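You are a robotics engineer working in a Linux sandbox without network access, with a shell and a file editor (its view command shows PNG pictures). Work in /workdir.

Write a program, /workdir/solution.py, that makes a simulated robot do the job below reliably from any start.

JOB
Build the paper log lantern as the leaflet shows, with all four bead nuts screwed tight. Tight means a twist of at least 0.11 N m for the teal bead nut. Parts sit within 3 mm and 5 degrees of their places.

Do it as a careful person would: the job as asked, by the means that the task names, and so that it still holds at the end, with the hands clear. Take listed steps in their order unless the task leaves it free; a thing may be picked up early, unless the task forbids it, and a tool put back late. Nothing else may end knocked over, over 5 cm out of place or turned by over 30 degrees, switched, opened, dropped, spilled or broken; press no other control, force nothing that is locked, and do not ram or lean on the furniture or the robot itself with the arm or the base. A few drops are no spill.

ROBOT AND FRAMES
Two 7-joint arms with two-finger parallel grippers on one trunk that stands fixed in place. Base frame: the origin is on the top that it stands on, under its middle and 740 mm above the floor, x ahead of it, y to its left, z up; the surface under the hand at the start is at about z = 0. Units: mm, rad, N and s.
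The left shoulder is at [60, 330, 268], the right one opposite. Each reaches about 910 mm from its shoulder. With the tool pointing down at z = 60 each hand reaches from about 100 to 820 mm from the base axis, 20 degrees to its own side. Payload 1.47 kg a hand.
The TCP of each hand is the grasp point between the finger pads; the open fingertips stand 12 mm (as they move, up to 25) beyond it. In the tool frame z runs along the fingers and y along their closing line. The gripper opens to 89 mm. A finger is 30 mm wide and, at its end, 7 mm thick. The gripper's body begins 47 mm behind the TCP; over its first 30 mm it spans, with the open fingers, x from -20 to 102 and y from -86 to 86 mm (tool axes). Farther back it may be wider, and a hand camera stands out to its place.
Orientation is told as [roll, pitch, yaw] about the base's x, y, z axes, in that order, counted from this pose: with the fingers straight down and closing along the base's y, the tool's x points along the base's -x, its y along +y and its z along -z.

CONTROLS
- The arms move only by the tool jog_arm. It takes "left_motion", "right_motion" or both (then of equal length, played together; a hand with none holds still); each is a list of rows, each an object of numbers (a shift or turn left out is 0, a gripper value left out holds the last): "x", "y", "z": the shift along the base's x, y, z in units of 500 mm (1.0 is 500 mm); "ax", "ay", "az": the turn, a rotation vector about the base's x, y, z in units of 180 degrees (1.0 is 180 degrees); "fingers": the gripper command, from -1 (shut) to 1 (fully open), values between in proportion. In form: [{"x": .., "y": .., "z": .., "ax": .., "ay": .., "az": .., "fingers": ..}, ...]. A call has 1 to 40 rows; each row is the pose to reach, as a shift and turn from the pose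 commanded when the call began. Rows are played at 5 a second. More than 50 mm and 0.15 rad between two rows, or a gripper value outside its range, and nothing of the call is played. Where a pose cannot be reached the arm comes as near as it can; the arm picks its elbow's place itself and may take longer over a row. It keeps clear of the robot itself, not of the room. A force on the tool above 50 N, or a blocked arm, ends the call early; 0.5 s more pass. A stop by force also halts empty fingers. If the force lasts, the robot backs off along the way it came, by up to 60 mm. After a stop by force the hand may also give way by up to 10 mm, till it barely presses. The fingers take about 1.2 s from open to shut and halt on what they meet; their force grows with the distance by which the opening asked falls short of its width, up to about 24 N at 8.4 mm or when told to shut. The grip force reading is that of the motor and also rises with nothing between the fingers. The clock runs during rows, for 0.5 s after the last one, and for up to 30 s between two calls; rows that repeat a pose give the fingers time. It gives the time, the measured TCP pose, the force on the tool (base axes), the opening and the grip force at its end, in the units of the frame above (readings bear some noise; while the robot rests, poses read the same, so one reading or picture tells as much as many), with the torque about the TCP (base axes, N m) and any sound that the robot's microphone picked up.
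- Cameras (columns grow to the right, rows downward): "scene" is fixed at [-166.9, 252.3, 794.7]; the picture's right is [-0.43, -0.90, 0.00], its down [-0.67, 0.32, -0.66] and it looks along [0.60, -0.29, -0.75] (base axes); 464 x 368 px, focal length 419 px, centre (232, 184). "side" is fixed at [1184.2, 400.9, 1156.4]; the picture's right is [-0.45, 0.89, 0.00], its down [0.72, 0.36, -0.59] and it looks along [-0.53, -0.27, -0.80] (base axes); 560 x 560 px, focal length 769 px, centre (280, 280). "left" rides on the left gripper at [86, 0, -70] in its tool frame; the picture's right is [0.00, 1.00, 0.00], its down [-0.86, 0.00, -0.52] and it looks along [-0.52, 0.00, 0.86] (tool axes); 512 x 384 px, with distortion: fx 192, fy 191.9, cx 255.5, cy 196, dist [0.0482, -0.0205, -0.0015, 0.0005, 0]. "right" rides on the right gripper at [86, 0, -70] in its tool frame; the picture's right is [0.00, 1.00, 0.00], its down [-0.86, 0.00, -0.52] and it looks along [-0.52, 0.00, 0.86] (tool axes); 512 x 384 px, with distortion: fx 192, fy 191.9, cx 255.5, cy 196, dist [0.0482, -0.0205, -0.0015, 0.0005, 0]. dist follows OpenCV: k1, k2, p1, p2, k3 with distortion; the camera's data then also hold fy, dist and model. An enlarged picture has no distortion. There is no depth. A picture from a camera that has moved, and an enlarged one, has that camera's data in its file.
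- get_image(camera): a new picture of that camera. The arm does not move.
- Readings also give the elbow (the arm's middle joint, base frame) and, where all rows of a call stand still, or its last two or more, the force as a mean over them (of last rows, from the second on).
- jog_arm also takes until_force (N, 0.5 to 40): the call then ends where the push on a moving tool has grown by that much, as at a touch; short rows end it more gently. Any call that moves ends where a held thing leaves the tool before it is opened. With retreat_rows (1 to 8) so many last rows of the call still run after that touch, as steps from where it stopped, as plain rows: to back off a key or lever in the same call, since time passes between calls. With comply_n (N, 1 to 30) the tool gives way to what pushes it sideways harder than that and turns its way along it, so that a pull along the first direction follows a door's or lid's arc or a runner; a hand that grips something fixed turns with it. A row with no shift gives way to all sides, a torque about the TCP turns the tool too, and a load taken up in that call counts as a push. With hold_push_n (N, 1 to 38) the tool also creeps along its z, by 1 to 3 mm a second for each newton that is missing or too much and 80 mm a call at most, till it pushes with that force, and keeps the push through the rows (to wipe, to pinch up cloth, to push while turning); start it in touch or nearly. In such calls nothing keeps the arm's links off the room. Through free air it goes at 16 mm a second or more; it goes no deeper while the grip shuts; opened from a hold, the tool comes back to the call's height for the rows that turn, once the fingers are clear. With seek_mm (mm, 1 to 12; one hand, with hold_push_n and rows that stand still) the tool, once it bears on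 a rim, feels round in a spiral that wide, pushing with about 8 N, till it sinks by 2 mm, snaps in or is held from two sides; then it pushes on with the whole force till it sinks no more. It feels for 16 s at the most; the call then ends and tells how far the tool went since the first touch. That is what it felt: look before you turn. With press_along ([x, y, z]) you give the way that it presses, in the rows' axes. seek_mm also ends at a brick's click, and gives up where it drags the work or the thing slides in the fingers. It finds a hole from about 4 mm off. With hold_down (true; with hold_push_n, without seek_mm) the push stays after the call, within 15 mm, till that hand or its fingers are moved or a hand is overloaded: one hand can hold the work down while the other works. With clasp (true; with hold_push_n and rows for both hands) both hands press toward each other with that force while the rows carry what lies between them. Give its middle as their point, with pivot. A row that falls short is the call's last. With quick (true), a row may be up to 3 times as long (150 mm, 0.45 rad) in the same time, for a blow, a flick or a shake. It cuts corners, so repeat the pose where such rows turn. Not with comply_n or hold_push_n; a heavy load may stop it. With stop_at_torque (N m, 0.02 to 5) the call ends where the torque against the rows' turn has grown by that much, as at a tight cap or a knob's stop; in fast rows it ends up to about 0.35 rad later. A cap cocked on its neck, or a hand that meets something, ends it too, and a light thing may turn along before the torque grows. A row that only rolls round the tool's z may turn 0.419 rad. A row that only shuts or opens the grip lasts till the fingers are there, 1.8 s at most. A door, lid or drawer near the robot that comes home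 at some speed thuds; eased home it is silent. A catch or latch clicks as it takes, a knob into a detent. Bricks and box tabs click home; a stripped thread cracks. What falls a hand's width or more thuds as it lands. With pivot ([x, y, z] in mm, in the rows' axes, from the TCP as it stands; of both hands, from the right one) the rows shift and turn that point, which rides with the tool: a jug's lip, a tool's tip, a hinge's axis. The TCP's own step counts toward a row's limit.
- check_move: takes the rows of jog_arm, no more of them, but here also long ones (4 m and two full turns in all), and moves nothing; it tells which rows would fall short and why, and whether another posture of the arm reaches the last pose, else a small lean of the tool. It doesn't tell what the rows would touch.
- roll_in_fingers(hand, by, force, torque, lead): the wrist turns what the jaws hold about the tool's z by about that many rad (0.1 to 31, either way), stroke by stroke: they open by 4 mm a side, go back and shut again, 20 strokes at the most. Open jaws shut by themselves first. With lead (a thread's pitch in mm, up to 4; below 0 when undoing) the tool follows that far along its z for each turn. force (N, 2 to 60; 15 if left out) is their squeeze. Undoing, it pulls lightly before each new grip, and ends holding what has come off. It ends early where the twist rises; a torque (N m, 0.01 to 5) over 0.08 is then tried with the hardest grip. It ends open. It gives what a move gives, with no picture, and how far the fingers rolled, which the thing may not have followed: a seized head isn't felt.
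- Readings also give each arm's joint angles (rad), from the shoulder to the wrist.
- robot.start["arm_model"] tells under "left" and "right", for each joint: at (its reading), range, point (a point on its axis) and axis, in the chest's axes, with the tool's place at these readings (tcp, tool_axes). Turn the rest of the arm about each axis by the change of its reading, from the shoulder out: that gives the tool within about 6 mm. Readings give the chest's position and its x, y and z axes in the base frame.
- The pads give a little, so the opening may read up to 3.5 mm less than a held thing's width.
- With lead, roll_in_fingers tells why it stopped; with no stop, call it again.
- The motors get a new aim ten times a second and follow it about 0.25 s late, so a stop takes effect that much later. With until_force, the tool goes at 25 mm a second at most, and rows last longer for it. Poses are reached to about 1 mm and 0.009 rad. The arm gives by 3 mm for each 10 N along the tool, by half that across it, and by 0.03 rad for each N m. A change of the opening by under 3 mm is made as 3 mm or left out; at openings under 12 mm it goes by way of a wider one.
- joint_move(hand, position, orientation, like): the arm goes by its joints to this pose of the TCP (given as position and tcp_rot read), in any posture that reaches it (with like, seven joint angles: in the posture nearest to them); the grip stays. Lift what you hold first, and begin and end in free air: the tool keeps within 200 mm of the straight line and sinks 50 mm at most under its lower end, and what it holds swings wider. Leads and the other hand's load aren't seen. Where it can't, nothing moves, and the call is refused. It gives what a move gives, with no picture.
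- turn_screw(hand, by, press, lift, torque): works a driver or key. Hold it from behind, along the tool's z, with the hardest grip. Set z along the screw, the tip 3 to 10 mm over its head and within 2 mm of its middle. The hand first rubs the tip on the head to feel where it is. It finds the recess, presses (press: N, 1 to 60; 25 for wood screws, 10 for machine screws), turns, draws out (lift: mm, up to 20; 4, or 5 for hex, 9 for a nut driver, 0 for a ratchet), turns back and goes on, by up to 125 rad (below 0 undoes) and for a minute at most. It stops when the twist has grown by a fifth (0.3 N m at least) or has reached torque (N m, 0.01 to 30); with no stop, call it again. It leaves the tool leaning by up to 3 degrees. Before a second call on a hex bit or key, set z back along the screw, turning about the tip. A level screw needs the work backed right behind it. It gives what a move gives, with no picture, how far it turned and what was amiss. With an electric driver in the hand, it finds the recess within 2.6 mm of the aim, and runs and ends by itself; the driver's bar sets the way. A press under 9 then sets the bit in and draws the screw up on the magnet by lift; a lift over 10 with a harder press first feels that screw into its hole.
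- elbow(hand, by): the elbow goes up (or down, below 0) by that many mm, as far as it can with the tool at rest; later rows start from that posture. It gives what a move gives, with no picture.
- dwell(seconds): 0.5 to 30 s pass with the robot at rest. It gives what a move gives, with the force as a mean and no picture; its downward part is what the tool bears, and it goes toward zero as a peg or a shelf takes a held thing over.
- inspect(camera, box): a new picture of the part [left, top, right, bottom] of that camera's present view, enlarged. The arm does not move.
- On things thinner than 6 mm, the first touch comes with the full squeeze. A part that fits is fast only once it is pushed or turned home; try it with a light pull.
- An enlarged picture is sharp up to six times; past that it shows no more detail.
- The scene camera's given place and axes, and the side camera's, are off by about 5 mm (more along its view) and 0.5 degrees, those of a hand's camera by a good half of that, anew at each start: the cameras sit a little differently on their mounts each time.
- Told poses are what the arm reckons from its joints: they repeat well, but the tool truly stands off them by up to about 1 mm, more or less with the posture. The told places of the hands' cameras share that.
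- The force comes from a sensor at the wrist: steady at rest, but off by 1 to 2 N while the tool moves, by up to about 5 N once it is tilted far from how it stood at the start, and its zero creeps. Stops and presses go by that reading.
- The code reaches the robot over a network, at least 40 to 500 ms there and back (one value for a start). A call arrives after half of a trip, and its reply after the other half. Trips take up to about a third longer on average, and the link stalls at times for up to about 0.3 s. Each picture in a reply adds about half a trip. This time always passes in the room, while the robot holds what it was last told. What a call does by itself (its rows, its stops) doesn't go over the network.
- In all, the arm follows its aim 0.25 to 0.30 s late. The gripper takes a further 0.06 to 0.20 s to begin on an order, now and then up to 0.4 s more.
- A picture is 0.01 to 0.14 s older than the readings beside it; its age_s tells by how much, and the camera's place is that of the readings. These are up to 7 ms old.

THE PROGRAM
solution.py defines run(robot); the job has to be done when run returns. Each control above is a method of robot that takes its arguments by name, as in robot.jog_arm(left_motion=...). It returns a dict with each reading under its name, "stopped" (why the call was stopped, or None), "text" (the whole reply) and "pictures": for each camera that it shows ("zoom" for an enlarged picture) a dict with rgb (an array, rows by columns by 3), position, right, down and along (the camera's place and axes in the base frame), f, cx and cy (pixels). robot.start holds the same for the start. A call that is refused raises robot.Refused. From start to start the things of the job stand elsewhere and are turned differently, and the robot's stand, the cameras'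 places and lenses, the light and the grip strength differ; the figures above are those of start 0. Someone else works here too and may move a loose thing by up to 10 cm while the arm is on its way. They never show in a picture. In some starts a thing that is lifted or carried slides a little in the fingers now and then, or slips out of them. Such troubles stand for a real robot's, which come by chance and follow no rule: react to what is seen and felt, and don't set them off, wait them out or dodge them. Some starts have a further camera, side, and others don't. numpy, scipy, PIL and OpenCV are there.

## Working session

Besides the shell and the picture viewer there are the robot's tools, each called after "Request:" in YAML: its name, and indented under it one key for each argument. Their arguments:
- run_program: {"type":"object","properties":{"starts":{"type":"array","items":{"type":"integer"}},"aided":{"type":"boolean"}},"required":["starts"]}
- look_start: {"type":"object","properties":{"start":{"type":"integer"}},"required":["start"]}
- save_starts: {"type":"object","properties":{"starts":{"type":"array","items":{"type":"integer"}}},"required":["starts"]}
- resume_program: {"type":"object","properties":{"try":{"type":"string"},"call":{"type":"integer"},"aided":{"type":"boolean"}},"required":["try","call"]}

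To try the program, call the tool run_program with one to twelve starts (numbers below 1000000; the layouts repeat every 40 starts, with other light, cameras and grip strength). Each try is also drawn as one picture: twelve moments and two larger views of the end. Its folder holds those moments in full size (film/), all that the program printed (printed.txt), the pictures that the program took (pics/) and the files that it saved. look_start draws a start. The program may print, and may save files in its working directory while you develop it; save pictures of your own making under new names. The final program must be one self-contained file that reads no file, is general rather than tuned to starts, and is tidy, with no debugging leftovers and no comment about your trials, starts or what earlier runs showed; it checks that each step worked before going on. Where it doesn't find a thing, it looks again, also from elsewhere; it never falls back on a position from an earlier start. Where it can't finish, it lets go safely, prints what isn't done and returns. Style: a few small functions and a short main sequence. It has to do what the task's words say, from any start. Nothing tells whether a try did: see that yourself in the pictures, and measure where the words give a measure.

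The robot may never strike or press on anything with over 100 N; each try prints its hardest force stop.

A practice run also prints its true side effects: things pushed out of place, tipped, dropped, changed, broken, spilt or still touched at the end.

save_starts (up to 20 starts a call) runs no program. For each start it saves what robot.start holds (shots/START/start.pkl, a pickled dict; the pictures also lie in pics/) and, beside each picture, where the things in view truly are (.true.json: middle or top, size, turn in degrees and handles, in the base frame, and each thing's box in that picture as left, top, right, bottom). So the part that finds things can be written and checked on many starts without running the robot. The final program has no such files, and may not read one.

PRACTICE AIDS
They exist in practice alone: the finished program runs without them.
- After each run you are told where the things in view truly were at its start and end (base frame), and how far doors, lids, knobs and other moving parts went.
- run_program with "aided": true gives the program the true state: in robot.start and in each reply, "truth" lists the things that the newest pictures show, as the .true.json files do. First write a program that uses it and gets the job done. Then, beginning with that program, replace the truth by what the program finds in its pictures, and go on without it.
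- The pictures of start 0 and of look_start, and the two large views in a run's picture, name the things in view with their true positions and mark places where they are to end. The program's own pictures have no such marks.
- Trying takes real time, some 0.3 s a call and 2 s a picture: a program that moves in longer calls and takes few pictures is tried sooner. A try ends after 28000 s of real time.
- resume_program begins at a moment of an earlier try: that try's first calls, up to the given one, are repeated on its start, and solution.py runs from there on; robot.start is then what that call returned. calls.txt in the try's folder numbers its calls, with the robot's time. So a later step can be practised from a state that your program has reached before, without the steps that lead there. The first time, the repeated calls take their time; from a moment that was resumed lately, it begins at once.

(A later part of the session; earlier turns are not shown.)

View /workdir/m.png

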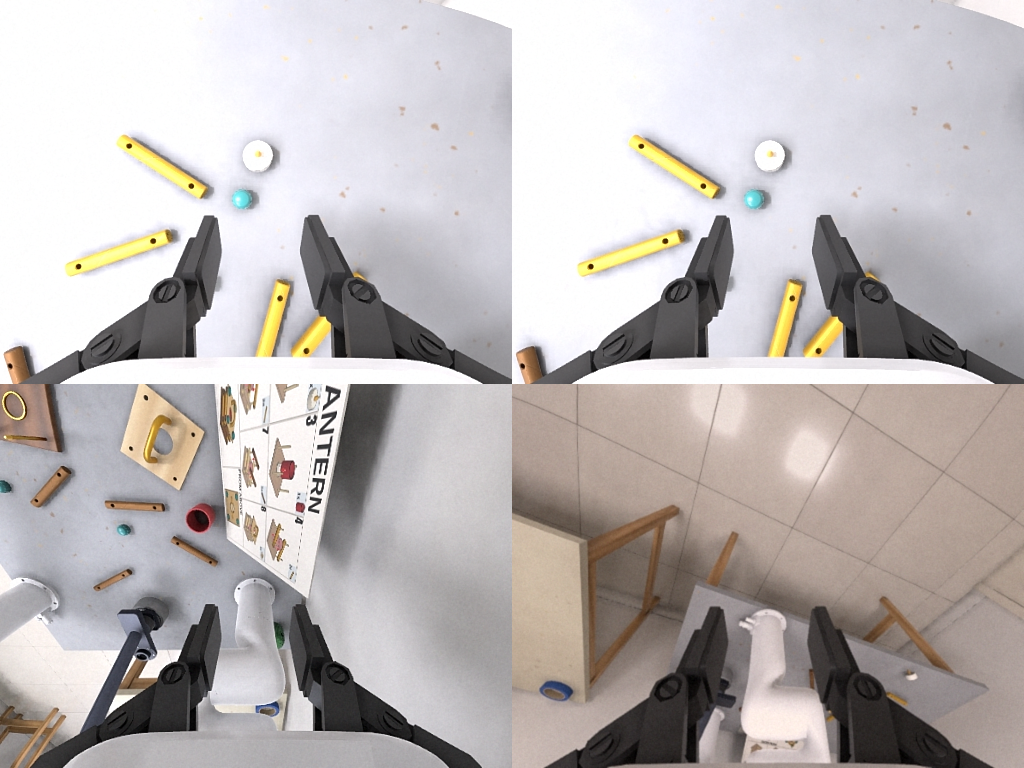

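```bash
cd /workdir && wc -l src/*.py && cat src/35_spot.py && cat src/70_look.py
```

```text
   59 src/10_geom.py
   81 src/20_shapes.py
  143 src/30_fit.py
  108 src/35_spot.py
   74 src/40_chain.py
   95 src/45_body.py
  124 src/50_arm.py
  215 src/60_plan.py
  300 src/70_look.py
  177 src/80_work.py
  279 src/85_build.py
 1655 total


# ---------------------------------------------------------------- spotting things by colour and size

COLOURS = {     # log of red over green, of green over blue, and of the brightness, all against the table
    "table": (0, 0, -0.1), "black": (0, 0, -1.6), "light": (0.02, 0.05, 0.4), "base": (0.26, 0.22, -0.2),
    "brown": (0.3, 0.38, -0.2), "frame": (0.15, 0.28, 0.2), "gold": (0.21, 0.8, 0.15), "shade": (0.7, -0.07, -0.5),
    "inside": (0.5, 0, -1.4), "nut": (-0.55, -0.01, -0.1)}
FOOTPRINTS = {  # two heights at which to look, half length, half width, rounding, number of turns to try
    "base": ((3, 12), 66, 66, 0, 12), "frame": ((1, 5), 64, 64, 0, 24), "shade": ((3, 57), 27, 27, 27, 1),
    "gold": ((6, 10), 64, 9, 0, 24), "brown": ((6, 10), 64, 9, 0, 24), "light": ((15, 16), 19, 19, 19, 1),
    "nut": ((3, 14), 13, 13, 13, 1), "lantern": ((0, 14), 66, 66, 0, 12)}
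ALIKE = {"base": ("base", "brown"), "brown": ("base", "brown"), "frame": ("frame", "gold"),
         "shade": ("shade", "inside"), "light": ("light", "frame"), "lantern": tuple(COLOURS)[1:]}
LEAN = 0.477    # of the leaflet
BOARD = apply(pose(turn=(-LEAN, 0, 0)), block((-210, 210), [0], (0, 298)))
PANELS = {42: (-153, -30, 125), 122: (-153, -51, 51, 153), 210: (-153, -51, 51, 153)}    # its pictures, row by row


class Chart:
    """A square of the table, on which views are laid out as if seen from above."""

    def __init__(self, middle, half, step):
        self.step, line = step, np.arange(-half, half + 1, step)
        self.xy = np.stack(np.meshgrid(middle[0] + line, middle[1] + line), -1)

    def holds(self, points):
        return ((points[:, :2] > self.xy[0, 0] + 15) & (points[:, :2] < self.xy[-1, -1] - 15)).all()

    def colours(self, view, z):
        """The colour of each cell against the table's, and whether the view shows the cell."""
        points = np.dstack([self.xy, np.full(self.xy.shape[:2], z)])
        uv = view.project(points)
        seen = view.contains(uv) & (view.sample(view.cover(view.hiding), uv) <= -99)
        seen &= (points - view.camera[:3, 3]) @ view.camera[:3, 2] > 20
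        logs = np.log(view.sample(view.rgb, uv).astype(np.float32) + 8)
        colour = np.dstack([logs[..., 0] - logs[..., 1], logs[..., 1] - logs[..., 2], logs.max(2)])
        plain = seen & (np.abs(colour[..., :2]).max(2) < 0.14) & (colour[..., 2] > 4.1)
        if plain.sum() < 50:
            return colour, seen & False
        colour -= np.median(colour[plain], 0)
        weight, size = (plain & (np.abs(colour[..., 2]) < 0.3)).astype(np.float32), (int(130 / self.step),) * 2
        colour[..., 2] -= cv2.blur(colour[..., 2] * weight, size) / (cv2.blur(weight, size) + 0.05)
        return colour, seen

    def matches(self, view, z, names):
        """The cells whose nearest colour is one of the named, and the cells that the view shows."""
        colour, seen = self.colours(view, z)
        misses = (colour[:, :, None] - np.float32(list(COLOURS.values()))) ** 2 @ np.float32((1, 1, 0.2))
        return seen & np.isin(misses.argmin(2), [list(COLOURS).index(name) for name in names]), seen

    def stencil(self, half, yaw):
        """The coordinates, in a frame turned by yaw, of the cells round a cell."""
        line = np.arange(-(half // self.step), half // self.step + 1) * self.step
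        x, y = np.meshgrid(line, line)
        return x * np.cos(yaw) + y * np.sin(yaw), y * np.cos(yaw) - x * np.sin(yaw)


def average(image, mask):
    return cv2.filter2D(image.astype(np.float32), -1, mask / np.float32(mask.sum()), borderType=cv2.BORDER_CONSTANT)


def spot(view, kind, chart, least=0.6, heights=None):
    """The places, with their scores, where a view shows the colour and size of a kind of part."""
    own_heights, length, width, rounding, turns = FOOTPRINTS[kind]
    (low, seen), (high, seen_high) = (chart.matches(view, z, ALIKE.get(kind, [kind])) for z in heights or own_heights)
    mine, hidden = low & high, ~(seen & seen_high)
    if rounding:        # these may show a hole
        mine = binary_fill_holes(low) & binary_fill_holes(high)
    handle = chart.matches(view, 53, ["gold"])[0] if kind == "frame" else None
    yaws, scores = np.arange(turns) * np.pi / 24, []
    for yaw in yaws:
        x, y = chart.stencil(np.hypot(length, width) + 20, yaw)
        out = outside(np.abs(x) - length + rounding, np.abs(y) - width + rounding) - rounding
        score = average(mine, out < -1.5) - average(mine + 0.4 * hidden, (out > 3) & (out < 13))
        if kind == "light":     # on its side it fills only the middle
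            score += (average(mine, out < -10) - average(mine, out < -1.5)) / 2
        if kind == "frame":
            score += 0.1 * average(handle, (np.abs(x) < 32) & (np.abs(y) < 6))
        scores.append(cv2.GaussianBlur(score, (0, 0), 2 / chart.step))
    scores = np.array(scores)
    best, found = scores.max(0), []
    while best.max() > least and len(found) < 8:
        cell = np.unravel_index(best.argmax(), best.shape)
        found.append((flat(*chart.xy[cell], 0, yaws[scores[:, cell[0], cell[1]].argmax()]), best[cell]))
        local = np.abs((chart.xy - chart.xy[cell]) @ found[-1][0][:2, :2])
        best[(local[..., 0] < length + width) & (local[..., 1] < 2 * width + 6)] = 0
    return found


def spot_leaflet(views, chart):
    """The pose of the middle of the leaflet's lower edge (y to the back) that best fits its rows of pictures."""
    yaws = np.arange(72) * np.pi / 36
    scores = np.zeros((len(yaws),) + chart.xy.shape[:2])
    for row, columns in PANELS.items():
        ink, paper = 0, 0
        for view in views:
            colour, seen = chart.colours(view, row * np.cos(LEAN))
            warmth = seen * (colour[..., 0] + colour[..., 1])
            warmth -= percentile_filter(warmth, 25, 13).clip(0, 0.15)
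            ink = ink + seen * np.clip((warmth - 0.08) / 0.08, -1, 1)
            paper = paper - 1.0 * (seen & (warmth > 0.08))
        for k, yaw in enumerate(yaws):
            x, y = chart.stencil(250, yaw)
            off, on_row = np.abs(x[..., None] - columns).min(2), np.abs(y - row * np.sin(LEAN)) < 7
            scores[k] += average(ink, on_row & (off < 22)) + 2 * average(paper, on_row & (off > 38) & (np.abs(x) < 225))
    k, row, column = np.unravel_index(scores.argmax(), scores.shape)
    return flat(*chart.xy[row, column], 0, yaws[k]), scores.max()


# ---------------------------------------------------------------- looking

COUNTS = {"base": 1, "frame": 1, "shade": 1, "gold": 4, "brown": 4, "light": 1, "nut": 4}
NAMES = {"base": "base", "frame": "top frame", "shade": "shade", "gold": "gold log", "brown": "brown log",
         "light": "tea light", "nut": "bead nut"}
OUTLOOKS = (((-150, -280, 2.4), (150, -280, 0)),     # in the leaflet's frame, each with a turn of the wrist
            ((350, -150, -2.4), (300, -450, 1.2), (-300, -450, -1.2), (-350, -150, 0)))
LEAFLET = np.vstack([block((-215, 215), (8, 200), [0]), block((-215, 215), (147, 160), [285])])     # less its margin
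BALL = 1.1 * lathe([(0, -1), (0.7, -0.7), (1, 0), (0.7, 0.7), (0, 1)], n=8)


def wide_view(bench, camera):
    """A whole picture, with what the robot and the leaflet hide in it marked."""
    view = View(bench.robot.get_image(camera=camera)["pictures"][camera])
    balls = [MAST_BALLS]
    for arm in bench.arms:
        if arm.name == camera:
            view.mount, view.hiding = arm.mount, arm.in_own_view()
        balls.append(arm.balls(arm.q)[:len(arm.column) + 14 if arm.name == camera else None])
    view.hiding += [ball[:3] + BALL * ball[3] for ball in np.vstack(balls)
                    if (ball[:3] - view.camera[:3, 3]) @ view.camera[:3, 2] > 1.3 * ball[3]]
    return view


def covers(part, T, margin):
    """Whether a place lies on a part's footprint."""
    return (np.abs((inv(part.T) @ T)[:2, 3]) < np.array(FOOTPRINTS[part.kind][1:3]) + margin).all()


def sightings(bench, view, kind, chart):
    """Where on the table a view shows parts of a kind, with the scores. On the frame only clear ones count."""
    plates = [part for part in bench.loose if part.kind in ("base", "frame") and part.kind != kind and part.trust > 0.2]
    for T, score in spot(view, kind, chart):
        x, y = (inv(bench.leaflet) @ T)[:2, 3]
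        under = [part.kind for part in plates if covers(part, T, 8)]
        on_frame = under == ["frame"] and kind not in ("base", "light") and score > 0.76
        if T[0, 3] > -50 and abs(x) < 600 and -640 < y < 120 and (on_frame or not under):
            yield shifted(T, z=FRAME * on_frame), score


def in_plain_view(bench, view, chart, part):
    """Whether nothing that is known hides any of a part."""
    cloud = part.clouds[0][::3]
    uv = view.project(np.vstack([cloud + share * (cloud.mean(0) - cloud) for share in (0, 0.3, 0.6, 0.9)]))
    others = [cloud for other in bench.loose if other is not part and other.trust > 0.2 for cloud in other.clouds]
    return chart.holds(cloud) and view.contains(uv, 6).all() and \
        view.sample(view.cover(view.hiding + others), uv[None]).max() < cloud[:, 2].max() + 5


def unbuilt(bench, kind):
    return COUNTS[kind] - sum(part.kind == kind for part in bench.lantern())


def missing(bench):
    """The kinds of which fewer parts are known than there must be."""
    return [kind for kind in COUNTS if sum(part.kind == kind for part in bench.trusted()) < unbuilt(bench, kind)]


def forget(bench):
    """Drop the loose parts that can't be there."""
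    bench.loose = [part for part in bench.loose if part.trust > 0 and unbuilt(bench, part.kind)]


def note(bench, view, chart, weight):
    """Bring the loose parts up to date with a view. Sightings raise the trust in a part, misses lower it."""
    view.hiding.append(apply(bench.leaflet, LEAFLET))
    if bench.base:
        view.hiding.append(np.vstack([cloud for part in bench.lantern() for cloud in part.clouds]))
    for kind in [kind for kind in COUNTS if unbuilt(bench, kind)]:
        unseen = [part for part in bench.loose if part.kind == kind]
        for T, score in sightings(bench, view, kind, chart):
            part = min(unseen, key=lambda part: apart(part.T, T), default=None)
            if part and apart(part.T, T) < 26:
                unseen.remove(part)
            else:
                part = Part(kind, T)
                bench.loose.append(part)
            if weight * score > part.sharpness or apart(part.T, T) > 8 / weight ** 2 and not part.roll:
                part.T, part.sharpness = T, weight * score
            part.trust = min(1.0, part.trust + weight * (score - 0.45) * 2)
        for part in unseen:
            part.trust -= 1.2 * weight * in_plain_view(bench, view, chart, part)
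    forget(bench)


def whole_table(bench):
    return Chart(apply(bench.leaflet, np.array([[0, -260, 0]]))[0], 600, 4)


def look_out(bench, arm, place, spin):
    """Hold a hand high over a place, or towards it. Tells whether there was a way."""
    x, y = place[:2] - arm.chain.shoulder[:2]
    q = arm.chain.raised(np.arctan2(y, x) * arm.chain.signs[0], spin, np.clip(np.hypot(x, y), 280, 520))
    try:
        bench.rest(bench.other(arm))
        bench.travel(arm, q)
    except Trouble:
        return False
    return True


def survey(bench):
    """Look over the table, from more and more places, till every part is known."""
    for arm in bench.arms:
        bench.rest(arm)
    for camera in bench.cameras:
        note(bench, wide_view(bench, camera), whole_table(bench), 0.5)
    for outlooks in OUTLOOKS:
        for arm in bench.arms:
            for x, y, spin in outlooks:
                if missing(bench) and look_out(bench, arm, (bench.leaflet @ flat(x, y))[:3, 3], spin):
                    note(bench, wide_view(bench, arm.name), whole_table(bench), 0.7)


def glance(bench, arm, part):
    """Look at the table round a part. Gives the part as it lies now, even if it was moved."""
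    old = part.T
    note(bench, wide_view(bench, arm.name), Chart(old[:2, 3], 210, 3), 1.0)
    near = [other for other in bench.trusted() if other.kind == part.kind and apart(other.T, old) < 150]
    if not near:
        raise Trouble(f"the {NAMES[part.kind]} is gone from its place")
    return min(near, key=lambda other: apart(other.T, old))


def close_view(arm, part, others):
    """An enlarged picture of a part, with what the hand's load and the other parts hide in it marked."""
    view = arm.look(np.vstack(part.clouds))
    view.hiding += Part(arm.held.kind, arm.tool @ arm.held.T).clouds if arm.held else []
    view.others = [cloud for other in others if other is not part and apart(other.T, part.T) < 250
                   for cloud in other.clouds]
    return view


def locate(view, part, reach=7.0, pieces=None):
    """Where a view shows a part that lies flat, and the share of its outline that fits."""
    pieces, turn = pieces or part.pieces, reach / 70 if part.kind in OBLONG else 0.27 * bool(part.roll)
    T, share = fit([view], pieces, [search_edges(view, pieces, part.T, reach, turn)], LYING if turn else ROUND)
    SHOW("locate", view, part, T, share)
    return flat(T[0, 3], T[1, 3], part.T[2, 3], yaw_of(T)), share


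def best_fit(fits):
    return max(fits, key=lambda found: found[1])


def locate_log(view, part):
    """A log's place, the share that fits, and its roll, told by where its holes show dark; on its side they don't."""
    T, share = locate(view, part)
    if share < 0.7:
        T, share = best_fit(locate(view, Part(part.kind, part.T, roll), 12.0) for roll in (0.01, 1.57))
    spots = np.array([ring(1.0, LOG, x + off, n=6) for off in (0, -9, 9) for x in (-PITCH, PITCH)])
    for roll in (0.0, 0.79, -0.79):
        uv = view.project(apply(T @ lying(part.kind, roll), spots))
        holes, *beside = view.sample(view.rgb, uv).mean((1, 2)).reshape(3, 2)
        if (holes < 0.75 * np.min(beside, 0)).any():
            return T, share, roll
    return T, share - 0.25, 1.57


def locate_any_way(view, part):
    """A part's place, the share that fits and its roll. If it fits badly as it was, other ways of lying are tried."""
    T, share = locate(view, part)
    fits = [((T, share, part.roll), share)]
    if share < (0.7 if part.roll else 0.8):
        for roll, yaw in [(0.0, 0.0)] + [(r, k * np.pi / 6) for r in ROLLS.get(part.kind, ()) for k in range(12)]:
            T, share = locate(view, Part(part.kind, part.T @ flat(0, 0, 0, yaw), roll), 10.0)
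            fits.append(((T, share, roll), share - 0.15 * bool(roll or part.roll)))
    T, share, roll = best_fit(fits)[0]
    if part.kind == "nut" and roll in (0, np.pi):       # upside down, it shows its hole
        top = view.sample(view.rgb, view.project(apply(T, np.array([ring(radius, 21) for radius in range(7)])))).mean(2)
        LOG_("   hole", np.percentile(top, 5) / np.percentile(top, 80))
        roll = np.pi * (np.percentile(top, 5) < 0.5 * np.percentile(top, 80))
    return flat(*T[:3, 3], -np.pi / 2) if roll == np.pi else T, share, roll


def measure(bench, arm, part):
    """Fit the place of a part on the table in an enlarged picture."""
    T, share, roll = (locate_log if part.kind in LOGS else locate_any_way)(close_view(arm, part, bench.parts()), part)
    if share < 0.5:
        part.roll, part.sharpness, part.trust = 0.0, 0.0, part.trust - 0.35
        raise Trouble(f"the {NAMES[part.kind]} is not where it was seen")
    surprise = roll != part.roll or roll and abs(yaw_of(inv(part.T) @ T)) > 0.5
    part.T, part.roll, part.sharpness = T, roll, 2.0
    if surprise:
        raise Trouble(f"the {NAMES[part.kind]} lies otherwise than it seemed")


def lantern_edges(stack, shown):
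    """The pieces, in the base's frame, of the base under a stack and of the parts shown on it."""
    low = max([PLATE] + [part.T[2, 3] for part in stack if part.kind in OBLONG])
    return SOLIDS["base"][:1] + MARKS["base"] + [np.maximum(rod, (-99, -99, low)) for rod in RODS] + \
        [apply(part.T, piece) for part in shown for piece in SOLIDS[part.kind] + MARKS[part.kind][4:]]


def measure_base(bench, arm):
    """Fit the place of the base in an enlarged picture, first with all that is on it, then by what has no play.
    Unless the next part is in the hand, it may be on it too. Tells whether the base was there."""
    base, stack = Part("base", bench.base.T), STEPS[:len(bench.built) + (not arm.held)]
    view = close_view(arm, base, bench.loose + [bench.placed(part) for part in stack[:1] + stack[len(bench.built):]])
    pieces, fits = lantern_edges(stack, bench.built[1:]), []
    for reach, yaw in ((4.0, 0.0), (12.0, 0.0), (12.0, -0.2), (12.0, 0.2), (20.0, 0.0)):
        base.T = bench.base.T @ flat(0, 0, 0, yaw)
        fits.append(locate(view, base, reach, pieces))
        if fits[0][1] > 0.55 and apart(fits[0][0], bench.base.T) < 2:
            break
    T, share = best_fit(fits)
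    bench.base.trust = float(share > (0.4 if apart(T, bench.base.T) < 2.5 else 0.48))
    if bench.base.trust:
        view.others += [cloud for part in bench.built[:10] for cloud in Part(part.kind, T @ part.T).clouds]
        T = fit([view], lantern_edges(stack, bench.built[10:]), [T], LYING, windows=(1.5, 1.2))[0]
        bench.base.T = flat(T[0, 3], T[1, 3], 0, yaw_of(T))
    return bench.base.trust


def views_from_above(bench, place):
    """Pictures of a place from high over it, with one hand and turn of the wrist after another."""
    for arm in sorted(bench.arms, key=lambda arm: distances(place, arm)):
        for spin in (0.0, 2.4, -2.4):
            if look_out(bench, arm, place, spin):
                yield arm, wide_view(bench, arm.name)


def find_base(bench):
    """Look from above for the base, with what is built on it, round its last place."""
    old, chart = bench.base.T, Chart(bench.base.T[:2, 3], 240, 3)
    top = max([PLATE] + [part.T[2, 3] + 8 for part in bench.built if part.kind in OBLONG])
    for arm, view in views_from_above(bench, old[:3, 3]):
        for T, _ in spot(view, "lantern", chart, 0.5, (5, top)):
            LOG_("   lantern", T[:2, 3].round(), round(np.degrees(yaw_of(T))), _)
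            bench.base.T = T @ flat(0, 0, 0, np.round(yaw_of(inv(T) @ old) / (np.pi / 2)) * np.pi / 2)
            if measure_base(bench, arm):
                return
        bench.base.T = old
    raise Trouble("the base is nowhere to be seen")


def search_lantern(bench, kind):
    """Look from above for a part that has fallen onto the lantern. From then on it counts as loose."""
    level = {"light": PLATE, "shade": PLATE, "frame": ROD_TOP, "nut": STEPS[-1].T[2, 3]}.get(kind, SHADE_TOP)
    for _, view in views_from_above(bench, bench.base.T[:3, 3]):
        view.hiding += [cloud for part in bench.lantern() if part.kind == kind for cloud in part.clouds]
        for T, score in spot(view, kind, Chart(bench.base.T[:2, 3], 210, 3), heights=np.add(FOOTPRINTS[kind][0], level)):
            LOG_("NOTE stray", kind, (inv(bench.base.T) @ T)[:2, 3].round(), round(score, 2))
            if covers(bench.base, T, 0):
                bench.loose.append(Part(kind, shifted(T, z=level)))
                bench.loose[-1].trust = 0.9
                return


def along_grain(view, T):
    """The base's pose, turned so that its x runs along the grain of its wood."""
    xy = Chart((0, 0), 58, 1).xy
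    uv = view.project(apply(T, np.dstack([xy, np.full(xy.shape[:2], PLATE)])))
    grey = cv2.GaussianBlur(np.log(view.sample(view.rgb, uv).sum(2) + 20.0), (0, 0), 1.5)
    wood = view.contains(uv) & (view.sample(view.cover(view.hiding + view.others), uv) <= -99)
    across, along = (np.median(np.abs(slope[wood])) for slope in np.gradient(grey))
    LOG_("   grain", across / along)
    return T if across > along else T @ flat(0, 0, 0, np.pi / 2)


def measure_held(arm):
    """Fit the place of a held part in the tool's frame. Its height and tilt there change only on clear evidence."""
    held = arm.held
    view = arm.look(np.vstack(Part(held.kind, arm.tool @ held.T).clouds))
    part, spin = Part(held.kind, arm.tool @ held.T), 0.03 if held.kind in OBLONG else 1e-4
    firm, *slid = (fit([view], part.pieces, [search_edges(view, part.pieces, shifted(part.T, z=-sink), 4.0, 0)],
                       (5, 2, 3 * give, 0.03 * give, 0.06 * give, spin))
                   for sink, give in ((0, 0.08), (0, 1), (3, 1), (6, 1), (9, 1), (12, 1)))
    slid = best_fit(slid)
    T, share = slid if slid[1] > firm[1] + 0.15 and (slid[0][2, 3] < part.T[2, 3] or firm[1] < 0.6) else firm
    SHOW("held", view, part, T, share)
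    LOG_("   slid", round(firm[1], 2), round(slid[1], 2), (inv(part.T) @ slid[0])[:3, 3].round(1))
    if share < 0.48 or tilt_of(T) > 0.06:
        raise Trouble(f"the {NAMES[held.kind]} has shifted in the fingers")
    held.T = inv(arm.tool) @ (T if held.kind in OBLONG else flat(*T[:3, 3], yaw_of(T)))


def calibrate(bench, arm, base):
    """Find how the hand's camera sits, from pictures of a large part taken at several turns of the wrist."""
    bench.rest(bench.other(arm))
    for part in [base] + [part for part in bench.trusted() if part.kind == "frame"]:
        goals = np.array([part.T @ flat(0, 0, 165, yaw) @ DOWN for yaw in np.arange(24) * np.pi / 12])
        q, found = arm.chain.postures(goals, 0.0)
        q = q[found & (bench.gaps(arm, q, hand_balls(88), bench.obstacles()) > 12) & (np.abs(q[:, 6]) < 2.7)]
        if len(q) > 8 and np.ptp(q[:, 6]) > 2.8:
            break
    else:
        return
    views, starts = [], []
    for posture in q[q[:, 6].argsort()][np.linspace(0, len(q) - 1, 3).astype(int)]:
        bench.travel(arm, posture)
        views.append(close_view(arm, part, bench.parts()))
        part.T = locate(views[-1], part, 12.0)[0]
        starts.append(part.T)
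    T, share = fit(views, part.pieces, starts, LYING, MOUNT, (4, 4, 3, 2, 1.5, 1.2))
    LOG_("calibration", arm.name, part.kind, share, views[0].mount[:3, 3].round(2), np.degrees(Rotation.from_matrix(views[0].mount[:3, :3]).as_rotvec()).round(2))
    if share > 0.5:
        arm.mount, part.T = views[0].mount, flat(T[0, 3], T[1, 3], 0, yaw_of(T))
```

```bash
cd /workdir && cat src/80_work.py src/85_build.py
```

```text
# ---------------------------------------------------------------- handling parts

STEPS = [Part("light", flat(0, 0, PLATE)), Part("shade", flat(0, 0, PLATE))] + \
        [Part(("gold", "brown")[layer % 2], flat(0, 0, PLATE + layer * LOG, layer % 2 * np.pi / 2) @ flat(0, side))
         for layer in range(4) for side in (PITCH, -PITCH)] + \
        [Part("frame", flat(0, 0, PLATE + 4 * LOG))] + \
        [Part("nut", flat(x, y, PLATE + 4 * LOG + FRAME)) for x, y in CORNERS]
SHADE_TOP = PLATE + 60
THREAD = 90.0   # the height of a nut's foot as its thread begins
HOVER = 190.0       # the tool's height while it waits over the base
CRAMPED = 260.0     # nearer to a shoulder than this, neither arm can work on the base
UPRIGHT = (0.0,)


def grips(arm, kind):
    return -3 < arm.opening - GRIPS[kind][0] < 4


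def check_grip(arm):
    if not grips(arm, arm.held.kind):
        raise Trouble(f"the {NAMES[arm.held.kind]} is not in the fingers")


def approach(bench, arm, part, tilts):
    """Bring the open hand over a part, following it if it has been moved. Gives the part, the grasp and its skew."""
    bench.rest(bench.other(arm))
    arm.fingers(open_width(part.kind))
    for looks in range(4):
        plan = bench.plan_grip(arm, part, tilts)
        if not plan:
            raise Trouble(f"the {NAMES[part.kind]} is out of this hand's reach")
        if looks and np.abs(plan[2] - arm.q).max() < 0.15:
            break
        bench.travel(arm, plan[2])
        part = glance(bench, arm, part)
    return part, plan[1], plan[3]


def pick(bench, arm, part, tilts):
    """Take a part from the table."""
    part, G, skew = approach(bench, arm, part, tilts)
    arm.fingers(open_width(part.kind, skew))
    arm.move(backed(part.T @ G, 70))
    measure(bench, arm, part)
    arm.move(backed(part.T @ G, 40))
    arm.move(part.T @ G, 4.0, until_force=5)
    arm.fingers(GRIPS[part.kind][0] - (4 if part.kind == "shade" else 10))
    if not grips(arm, part.kind):
        arm.fingers(open_width(part.kind, skew))
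        raise Trouble(f"the fingers did not shut on the {NAMES[part.kind]}")
    bench.loose.remove(part)
    G = flat(G[0, 3], 0, arm.tool[2, 3] - (part.T @ G)[2, 3], -skew) @ shifted(G, x=-G[0, 3])
    spin = 0.0 if part.kind in OBLONG else yaw_of(G)
    arm.held = Part(part.kind, righted(part, G) if part.roll else inv(G) @ flat(0, 0, 0, spin))
    arm.move(backed(arm.aim, HIGH), 15.0)
    check_grip(arm)


def distances(places, arm):
    return np.linalg.norm(places[..., :2] - arm.chain.shoulder[:2], axis=-1)


def free_places(bench, arm, taker):
    """Clear places for a held part, ahead of the mast and in easy reach of both arms; the best first."""
    kind = arm.held.kind
    places = apply(bench.leaflet, block(np.arange(-450, 451, 25), np.arange(-530, -70, 25), [0]))
    others = MAST + [obstacle for part in bench.parts() for obstacle in part.bulk]
    balls = np.c_[places + (0, 0, 8), np.full(len(places), np.hypot(*FOOTPRINTS[kind][1:3]))]
    room = clearance(balls[:, None], others)
    usable = (room > (-25 if kind in OBLONG else 10)) & (places[:, 0] > (220 if kind == "base" else 130))
    for each in bench.arms:
        usable &= distances(places, each) > (CRAMPED + 20 if kind == "base" else 180)
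    strain = sum(np.maximum(0, np.abs(distances(places, each) - 450) - 110) for each in {arm, taker})
    scores = np.minimum(room, 45) - 0.2 * strain - 0.02 * np.linalg.norm(places - arm.tool[:3, 3], axis=1)
    return places[usable][np.argsort(-scores[usable])[:60]]


def plan_rest_place(bench, arm, takers):
    """A place for the held part, from which one of the takers can lift it upright; and a posture over it."""
    kind = arm.held.kind
    load = np.vstack([hand_balls(open_width(kind)), carried(arm.held.T, part_balls(kind) + (0, 0, 12, 10))])
    for taker in takers:
        for x, y, _ in free_places(bench, arm, taker):
            places = np.array([flat(x, y, 0, yaw) for yaw in np.arange(12) * np.pi / 6])
            plan = bench.choose(arm, places @ inv(arm.held.T), load, bench.obstacles())
            if plan and (kind == "base" or bench.plan_grip(taker, Part(kind, places[plan[1]]), UPRIGHT)):
                return Part(kind, places[plan[1]]), plan[2]
    raise Trouble(f"there is no place to put the {NAMES[kind]} down")


def set_down(bench, arm, takers):
    part, q = plan_rest_place(bench, arm, takers)
    bench.travel(arm, q)
    check_grip(arm)
    goal = part.T @ inv(arm.held.T)
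    arm.move(backed(goal, 40), 10.0, until_force=6)
    arm.jog(goal, 2.5, until_force=4)
    arm.fingers(open_width(part.kind))
    arm.held, part.trust = None, 1.0
    bench.loose.append(part)
    arm.move(backed(arm.aim, HIGH), 15.0)


def heights(step):
    """How high a part's foot is where it can first touch the lantern, and where it is let go.
    Logs slide the last of the way, since the fingers don't fit between them and the shade."""
    seat = step.T[2, 3]
    return {"light": (PLATE + 4, seat), "shade": (PLATE + 4, seat), "frame": (ROD_TOP, seat),
            "nut": (ROD_TOP, THREAD)}.get(step.kind, (ROD_TOP, SHADE_TOP + 1))


def plan_stroke(bench, arm, step):
    """The postures, in the order of tightening, of the widest clear turn of the hand round a nut."""
    q, found = arm.chain.postures(np.array([bench.base.T @ step.T @ flat(0, 0, 30, yaw) @ DOWN for yaw in (0, 3)]), 0.0)
    q = np.c_[np.tile(q[found.argmax(), :6], (25, 1)), np.linspace(-2.4, 2.4, 25) * arm.chain.signs[6]]
    clear = found.any() & (bench.gaps(arm, q, HAND_BALLS, bench.obstacles()) > 2)
    runs = [np.append(clear[k:], False).argmin() for k in range(len(q))]
    return q[np.argmax(runs):][:max(runs)]


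def plan_place(bench, arm, step):
    """The best way to bring a part to its place: score, the part's pose on the base, the posture to start from."""
    held = arm.held.T if arm.held else inv(grasps(step.kind, UPRIGHT)[0])
    yaws = np.arange(0, 6.2, np.pi if step.kind in OBLONG else np.pi / 12)
    if step.kind == "nut":
        stroke = plan_stroke(bench, arm, step)
        if len(stroke) < 9:
            return None
        yaws = [yaw_of(inv(bench.base.T) @ tool @ held) for tool in arm.chain.tool(stroke[:-5][:8])]
    places = np.array([shifted(step.T, z=heights(step)[1] - step.T[2, 3]) @ flat(0, 0, 0, yaw) for yaw in yaws])
    goals, hand = bench.base.T @ places @ inv(held), hand_balls(GRIPS[step.kind][0] + 8)
    found = bench.choose(arm, goals, hand, bench.obstacles(), rise=HOVER - goals[0, 2, 3])
    return found and (found[0], places[found[1]], found[2])


def able_arms(bench, step):
    arms = [arm for arm in bench.arms if plan_place(bench, arm, step)]
    if not arms:
        raise Trouble("no hand reaches the base")
    return arms


def take(bench, parts, arms, tilts):
    """Pick up whichever of the parts one of the arms can grip best. Gives that arm; None if there is no grip."""
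    plans = [(plan[0] + 2 * (not arm.rests), arm, part)
             for part in parts for arm in arms for plan in [bench.plan_grip(arm, part, tilts)] if plan]
    if not plans:
        return None
    _, arm, part = max(plans, key=lambda plan: plan[0])
    LOG_("FETCH", part.kind, arm.name, part.T[:2, 3], part.roll, len(tilts))
    pick(bench, arm, part, tilts)
    return arm


def neighbours(bench, parts):
    """The loose parts that lie close enough to these to be in the fingers' way."""
    bulks = [obstacle for part in parts for obstacle in part.bulk]
    return [other for other in bench.trusted() if other not in parts and
            clearance(carried(other.T @ other.lie, part_balls(other.kind)), bulks) < 25]


def fetch(bench, step):
    """Get a part for a step into a hand that can fit it.
    One that lies awkwardly, or else a neighbour that is in the way, is first put down elsewhere."""
    builders = able_arms(bench, step)
    for _ in range(4):
        parts = [part for part in bench.trusted() if part.kind == step.kind]
        arm = take(bench, [part for part in parts if not part.roll], builders, UPRIGHT)
        if arm:
            return arm
        arm = take(bench, parts, bench.arms, TILTS) or take(bench, neighbours(bench, parts), bench.arms, TILTS)
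        if not arm:
            break
        set_down(bench, arm, sorted(builders, key=lambda builder: builder is not arm))
    raise Trouble(f"no hand reaches a {NAMES[step.kind]}")


# ---------------------------------------------------------------- building

def hover(bench, arm, step):
    """Bring a hand over the place of a step. Gives the turn that the part is to have on the base."""
    plan = plan_place(bench, arm, step)
    if not plan:
        raise Trouble("the base is out of reach")
    bench.rest(bench.other(arm))
    bench.travel(arm, plan[2])
    return yaw_of(plan[1])


def overlook(bench, arm, step):
    """Measure the base from where the hand's camera sees the rods past the fingers and their load."""
    if step.kind != "nut":
        over = bench.base.T[:3, 3] - 45 * (step.kind == "frame" and bool(arm.held)) * arm.aim[:3, 0]
        arm.jog(shifted(arm.aim, *(over - arm.aim[:3, 3])[:2]))
    if not measure_base(bench, arm):
        raise Trouble("the base is not where it was seen")


def height_of_load(arm):
    check_grip(arm)
    return (arm.tool @ arm.held.T)[2, 3]


def lower(arm, step, goal):
    """Lower the held part by touch, feeling for the way in if it bears on a rim. Tells whether it is down.
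    goal is the tool's pose that would put the part's foot on the table."""
    entry, release = heights(step)
    seated = release + (3.0 if step.kind == "nut" else 1.8)
    if arm.jog(shifted(goal, z=entry + 4), 4.0, until_force=6):
        arm.jog(shifted(goal, z=release - 0.5), 1.2, until_force=4)
    LOG_("   seat", step.kind, round(height_of_load(arm) - release, 2))
    if abs(height_of_load(arm) - entry - 1) < 2.8:
        arm.jog(arm.aim, hold_push_n=4, seek_mm=3)
        arm.aim = arm.tool
        LOG_("   seek", round(height_of_load(arm) - release, 2), [v for k, v in arm.readings.items() if arm.name + " tool went" in k])
    if seated < height_of_load(arm) < entry - 1.8:
        arm.jog(shifted(arm.aim, z=release - height_of_load(arm)), 1.2, until_force=10)
        LOG_("   push", round(height_of_load(arm) - release, 2))
    return height_of_load(arm) < seated


def insert(bench, arm, step):
    """Bring the held part into its seat or onto its rods. If it won't go in, lift it and measure anew."""
    for _ in range(4):
        yaw = hover(bench, arm, step)
        check_grip(arm)
        overlook(bench, arm, step)
        measure_held(arm)
        goal = bench.base.T @ flat(*step.T[:2, 3], 0, yaw) @ inv(arm.held.T)
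        arm.move(shifted(goal, z=height_of_load(arm)))
        arm.move(shifted(goal, z=ROD_TOP + 8), 12.0)
        above, weight = arm.aim, -arm.reading("contact_force")[2]
        if lower(arm, step, goal):
            return
        below = arm.aim
        arm.move(shifted(below, z=above[2, 3] - below[2, 3]), 4.0)
        if -arm.reading("contact_force")[2] > weight + 1.5:     # the lantern hangs on the part, so it is in after all
            LOG_("   caught")
            arm.move(shifted(below, z=1), 2.0)
            return
        arm.move(shifted(arm.aim, z=HOVER - arm.aim[2, 3]), 8.0)
    bench.base.trust = 0.0
    raise Trouble(f"the {NAMES[step.kind]} does not go in")


def let_go(arm, kind, height=HOVER):
    """Open the fingers a little and lift them off the part."""
    arm.fingers(GRIPS[kind][0] + 8)
    arm.held = None
    arm.jog(shifted(arm.aim, z=height - arm.aim[2, 3]), 10.0)


def tighten(arm, idle):
    """Turn a seated nut on in short steps till it has twice borne a twist well over the one asked for.
    The hand bears down more and more, so that the lantern does not turn along."""
    twists = [0.0, 0.0]
    while len(twists) < 10 and np.mean(sorted(twists)[-2:]) < 0.175:
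        arm.play(np.array([0, 0, -0.5]), arm.aim[:3, 2] * 0.12, 2)
        twists.append(arm.reading("moment")[2] - idle)
    LOG_("   twists", round(idle, 2), arm.reading("contact_force")[2], np.round(twists[2:], 2).tolist())
    return np.mean(sorted(twists)[-2:]) > 0.14


def screw(bench, arm, step, nut):
    """Run a nut down its rod, stroke by stroke, and tighten it. The fingertips stay well over the frame."""
    first, last = plan_stroke(bench, arm, step)[[0, -1], 6] * arm.chain.signs[6]
    axis = np.r_[nut[:2, 3], step.T[2, 3] + 5 + tip_depth(GRIPS["nut"][0])]
    arm.roll(1.0)
    let_go(arm, "nut", arm.aim[2, 3] + 8)
    arm.aim, seated = arm.tool, False
    for _ in range(int(60 / (last - first)) + 3):
        arm.move(flat(*axis, yaw_of(arm.aim @ DOWN)) @ DOWN, 10.0)
        arm.roll(first - arm.spin)
        idle = arm.reading("moment")[2]
        arm.fingers(0)
        if not grips(arm, "nut"):
            break
        arm.jog(shifted(arm.aim, z=-2.5 if seated else -1))
        if seated and tighten(arm, idle):
            return
        if not seated:
            arm.roll(last - arm.spin, stop_at_torque=0.08)
        seated = not seated and bool(arm.readings["stopped"])
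        LOG_("   turned", arm.spin - first, seated)
        arm.fingers(GRIPS["nut"][0] + 8)
    raise Trouble("the bead nut does not come tight")


def sighting(bench, arm, step, least_share, rises=(0,)):
    """Where the hand's camera shows the part of a step in its place, or so much higher; None if it does not."""
    overlook(bench, arm, step)
    fits = []
    for rise in rises:
        part = Part(step.kind, shifted(bench.base.T @ step.T, z=rise))
        T, share = locate(close_view(arm, part, bench.parts()), part, 2.5)
        LOG_("   CONFIRM", step.kind, rise, round(share, 2), round(apart(T, part.T), 1))
        if share > least_share and apart(T, part.T) < 3.5:
            fits.append((T, share))
    return best_fit(fits)[0] if fits else None


def press_home(bench, arm, step):
    """Feel for a log's top with shut fingers, which frees one that hangs on the rods. Tells whether it is down."""
    top = bench.base.T @ flat(*step.T[:2, 3] * 1.05, step.T[2, 3] + LOG + tip_depth(0))
    goal = flat(*top[:3, 3], yaw_of(arm.aim @ DOWN)) @ DOWN
    arm.fingers(0)
    arm.move(shifted(goal, z=arm.aim[2, 3] - goal[2, 3]))
    arm.jog(shifted(goal, z=-6), 4.0, until_force=10)
    high = arm.tool[2, 3] - goal[2, 3]
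    LOG_("   pressed", high)
    arm.move(shifted(arm.aim, z=HOVER - arm.aim[2, 3]), 10.0)
    return abs(high) < 3.5


def record(bench, arm, step):
    """Count a step as done. From then on its part belongs to the base."""
    bench.built.append(step)
    forget(bench)
    if step.kind == "light":
        bench.base.T = along_grain(close_view(arm, bench.base, bench.parts()), bench.base.T)


def already_there(bench, arm, step):
    """The pose of a step's part if it is in its place; None if not. A log must be felt as well as seen."""
    arm.fingers(open_width(step.kind))
    hover(bench, arm, step)
    place = sighting(bench, arm, step, 0.6, (0, 3, 6) if step.kind == "nut" else (0,))
    return None if place is None or step.kind in LOGS and not press_home(bench, arm, step) else place


def confirm(bench, arm, step):
    """Check by sight that a part sits in its place. A log that isn't seen clearly is felt for."""
    log = step.kind in LOGS
    if sighting(bench, arm, step, 0.6 if log else 0.45) is None and not (log and press_home(bench, arm, step)):
        raise Trouble(f"the {NAMES[step.kind]} does not sit in its place")


def add_part(bench, step):
    """Do one step of the leaflet. A part that is missed on the table may be in its place already."""
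    place = None
    if step.kind in missing(bench):
        arm = able_arms(bench, step)[0]
        place = already_there(bench, arm, step)
    if place is None:
        if step.kind in missing(bench):
            survey(bench)
        if step.kind in missing(bench):
            search_lantern(bench, step.kind)
        arm = fetch(bench, step)
        insert(bench, arm, step)
        place = arm.tool @ arm.held.T
    if step.kind == "nut":
        screw(bench, arm, step, place)
    let_go(arm, step.kind)
    confirm(bench, arm, step)
    record(bench, arm, step)


# ---------------------------------------------------------------- getting ready, and going on after a trouble

def find_room(bench):
    """Find the leaflet, which tells how the table and the walls stand, and from that where the arms can wait."""
    views = [wide_view(bench, camera) for camera in bench.cameras]
    T, score = spot_leaflet(views, Chart((350, 0), 700, 8))
    LOG_("leaflet", score)
    if score < 2:
        for arm in bench.arms:
            arm.roll(1.5 if arm.spin < 1.2 else -3.9)
        raise Trouble("the leaflet is not in view")
    T = fit(views, [BOARD], [T] * len(views), (15, 15, 0.01, 1e-4, 1e-4, 0.1), windows=(20, 14, 10, 7, 5))[0]
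    bench.leaflet = flat(T[0, 3], T[1, 3], 0, yaw_of(T))
    for view in views:
        note(bench, view, whole_table(bench), 0.5)
    furnish(bench)


def furnish(bench):
    """Set out the obstacles that stay. The wall is behind the arms, and leaves the shoulders room to turn."""
    balls = [arm.balls(arm.q) for arm in bench.arms] + [np.r_[arm.chain.shoulder, 118] for arm in bench.arms]
    balls = carried(inv(bench.leaflet), np.vstack(balls))
    bench.room = MAST + room_bulk(bench.leaflet, wall=max(185, (balls[:, 1] + balls[:, 3]).max() + 18))
    for arm in bench.arms:
        arm.resting = bench.rest_posture(arm)


def loose_base(bench):
    if missing(bench):
        survey(bench)
    bases = [part for part in bench.trusted() if part.kind == "base"]
    if not bases:
        raise Trouble("the base is nowhere to be seen")
    return max(bases, key=lambda part: part.trust)


def prepare(bench):
    """Find the parts, calibrate the hands' cameras and, if the base has no room round it, carry it off by a rod."""
    base = loose_base(bench)
    for arm in bench.arms:
        if arm.mount is UNKNOWN:
            calibrate(bench, arm, base)
    arms = sorted(bench.arms, key=lambda arm: distances(base.T[:3, 3], arm))
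    carriers = [arm for arm in arms if bench.plan_grip(arm, base, TILTS)]
    if distances(base.T[:3, 3], arms[0]) < CRAMPED and carriers:
        pick(bench, carriers[0], base, TILTS)
        set_down(bench, carriers[0], arms)
    bench.base = loose_base(bench)
    forget(bench)


def recover(bench):
    """Lift the hands, find the base again if it has moved, and put down what the hands still hold."""
    for arm in bench.arms:
        if arm.held and not grips(arm, arm.held.kind):
            arm.held = None
        if not arm.held and arm.reading("finger_force") > 4:
            arm.fingers(arm.opening + 8)
        if arm.aim[2, 3] < 170:
            arm.jog(backed(arm.aim, HOVER - arm.aim[2, 3]), 10.0)
    if bench.base and not bench.base.trust:
        find_base(bench)
    for arm in bench.arms:
        if arm.held:
            set_down(bench, arm, [arm, bench.other(arm)])


def withdraw(bench):
    for arm in bench.arms:
        bench.rest(arm)


def attempt(bench, task, *arguments, after_trouble=False):
    """Try a task till it works, a few times at most. Tells whether it did."""
    for count in range(10):
        for arm in bench.arms if count % 5 == 0 else ():
            arm.shunned.clear()
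        try:
            if after_trouble:
                recover(bench)
            task(bench, *arguments)
            return True
        except Trouble as trouble:
            print("trouble:", trouble)
            LOG_("TROUBLE", trouble)
            after_trouble = True
    return False


def run(robot):
    bench = Bench(robot)
    ready = attempt(bench, find_room) and attempt(bench, prepare)
    done = ready and all(attempt(bench, add_part, step) for step in STEPS)
    attempt(bench, withdraw, after_trouble=not done)
    left = [NAMES[step.kind] for step in STEPS[len(bench.built):]]
    print("the lantern is built" if done else "not done: " + ", ".join(left))
```

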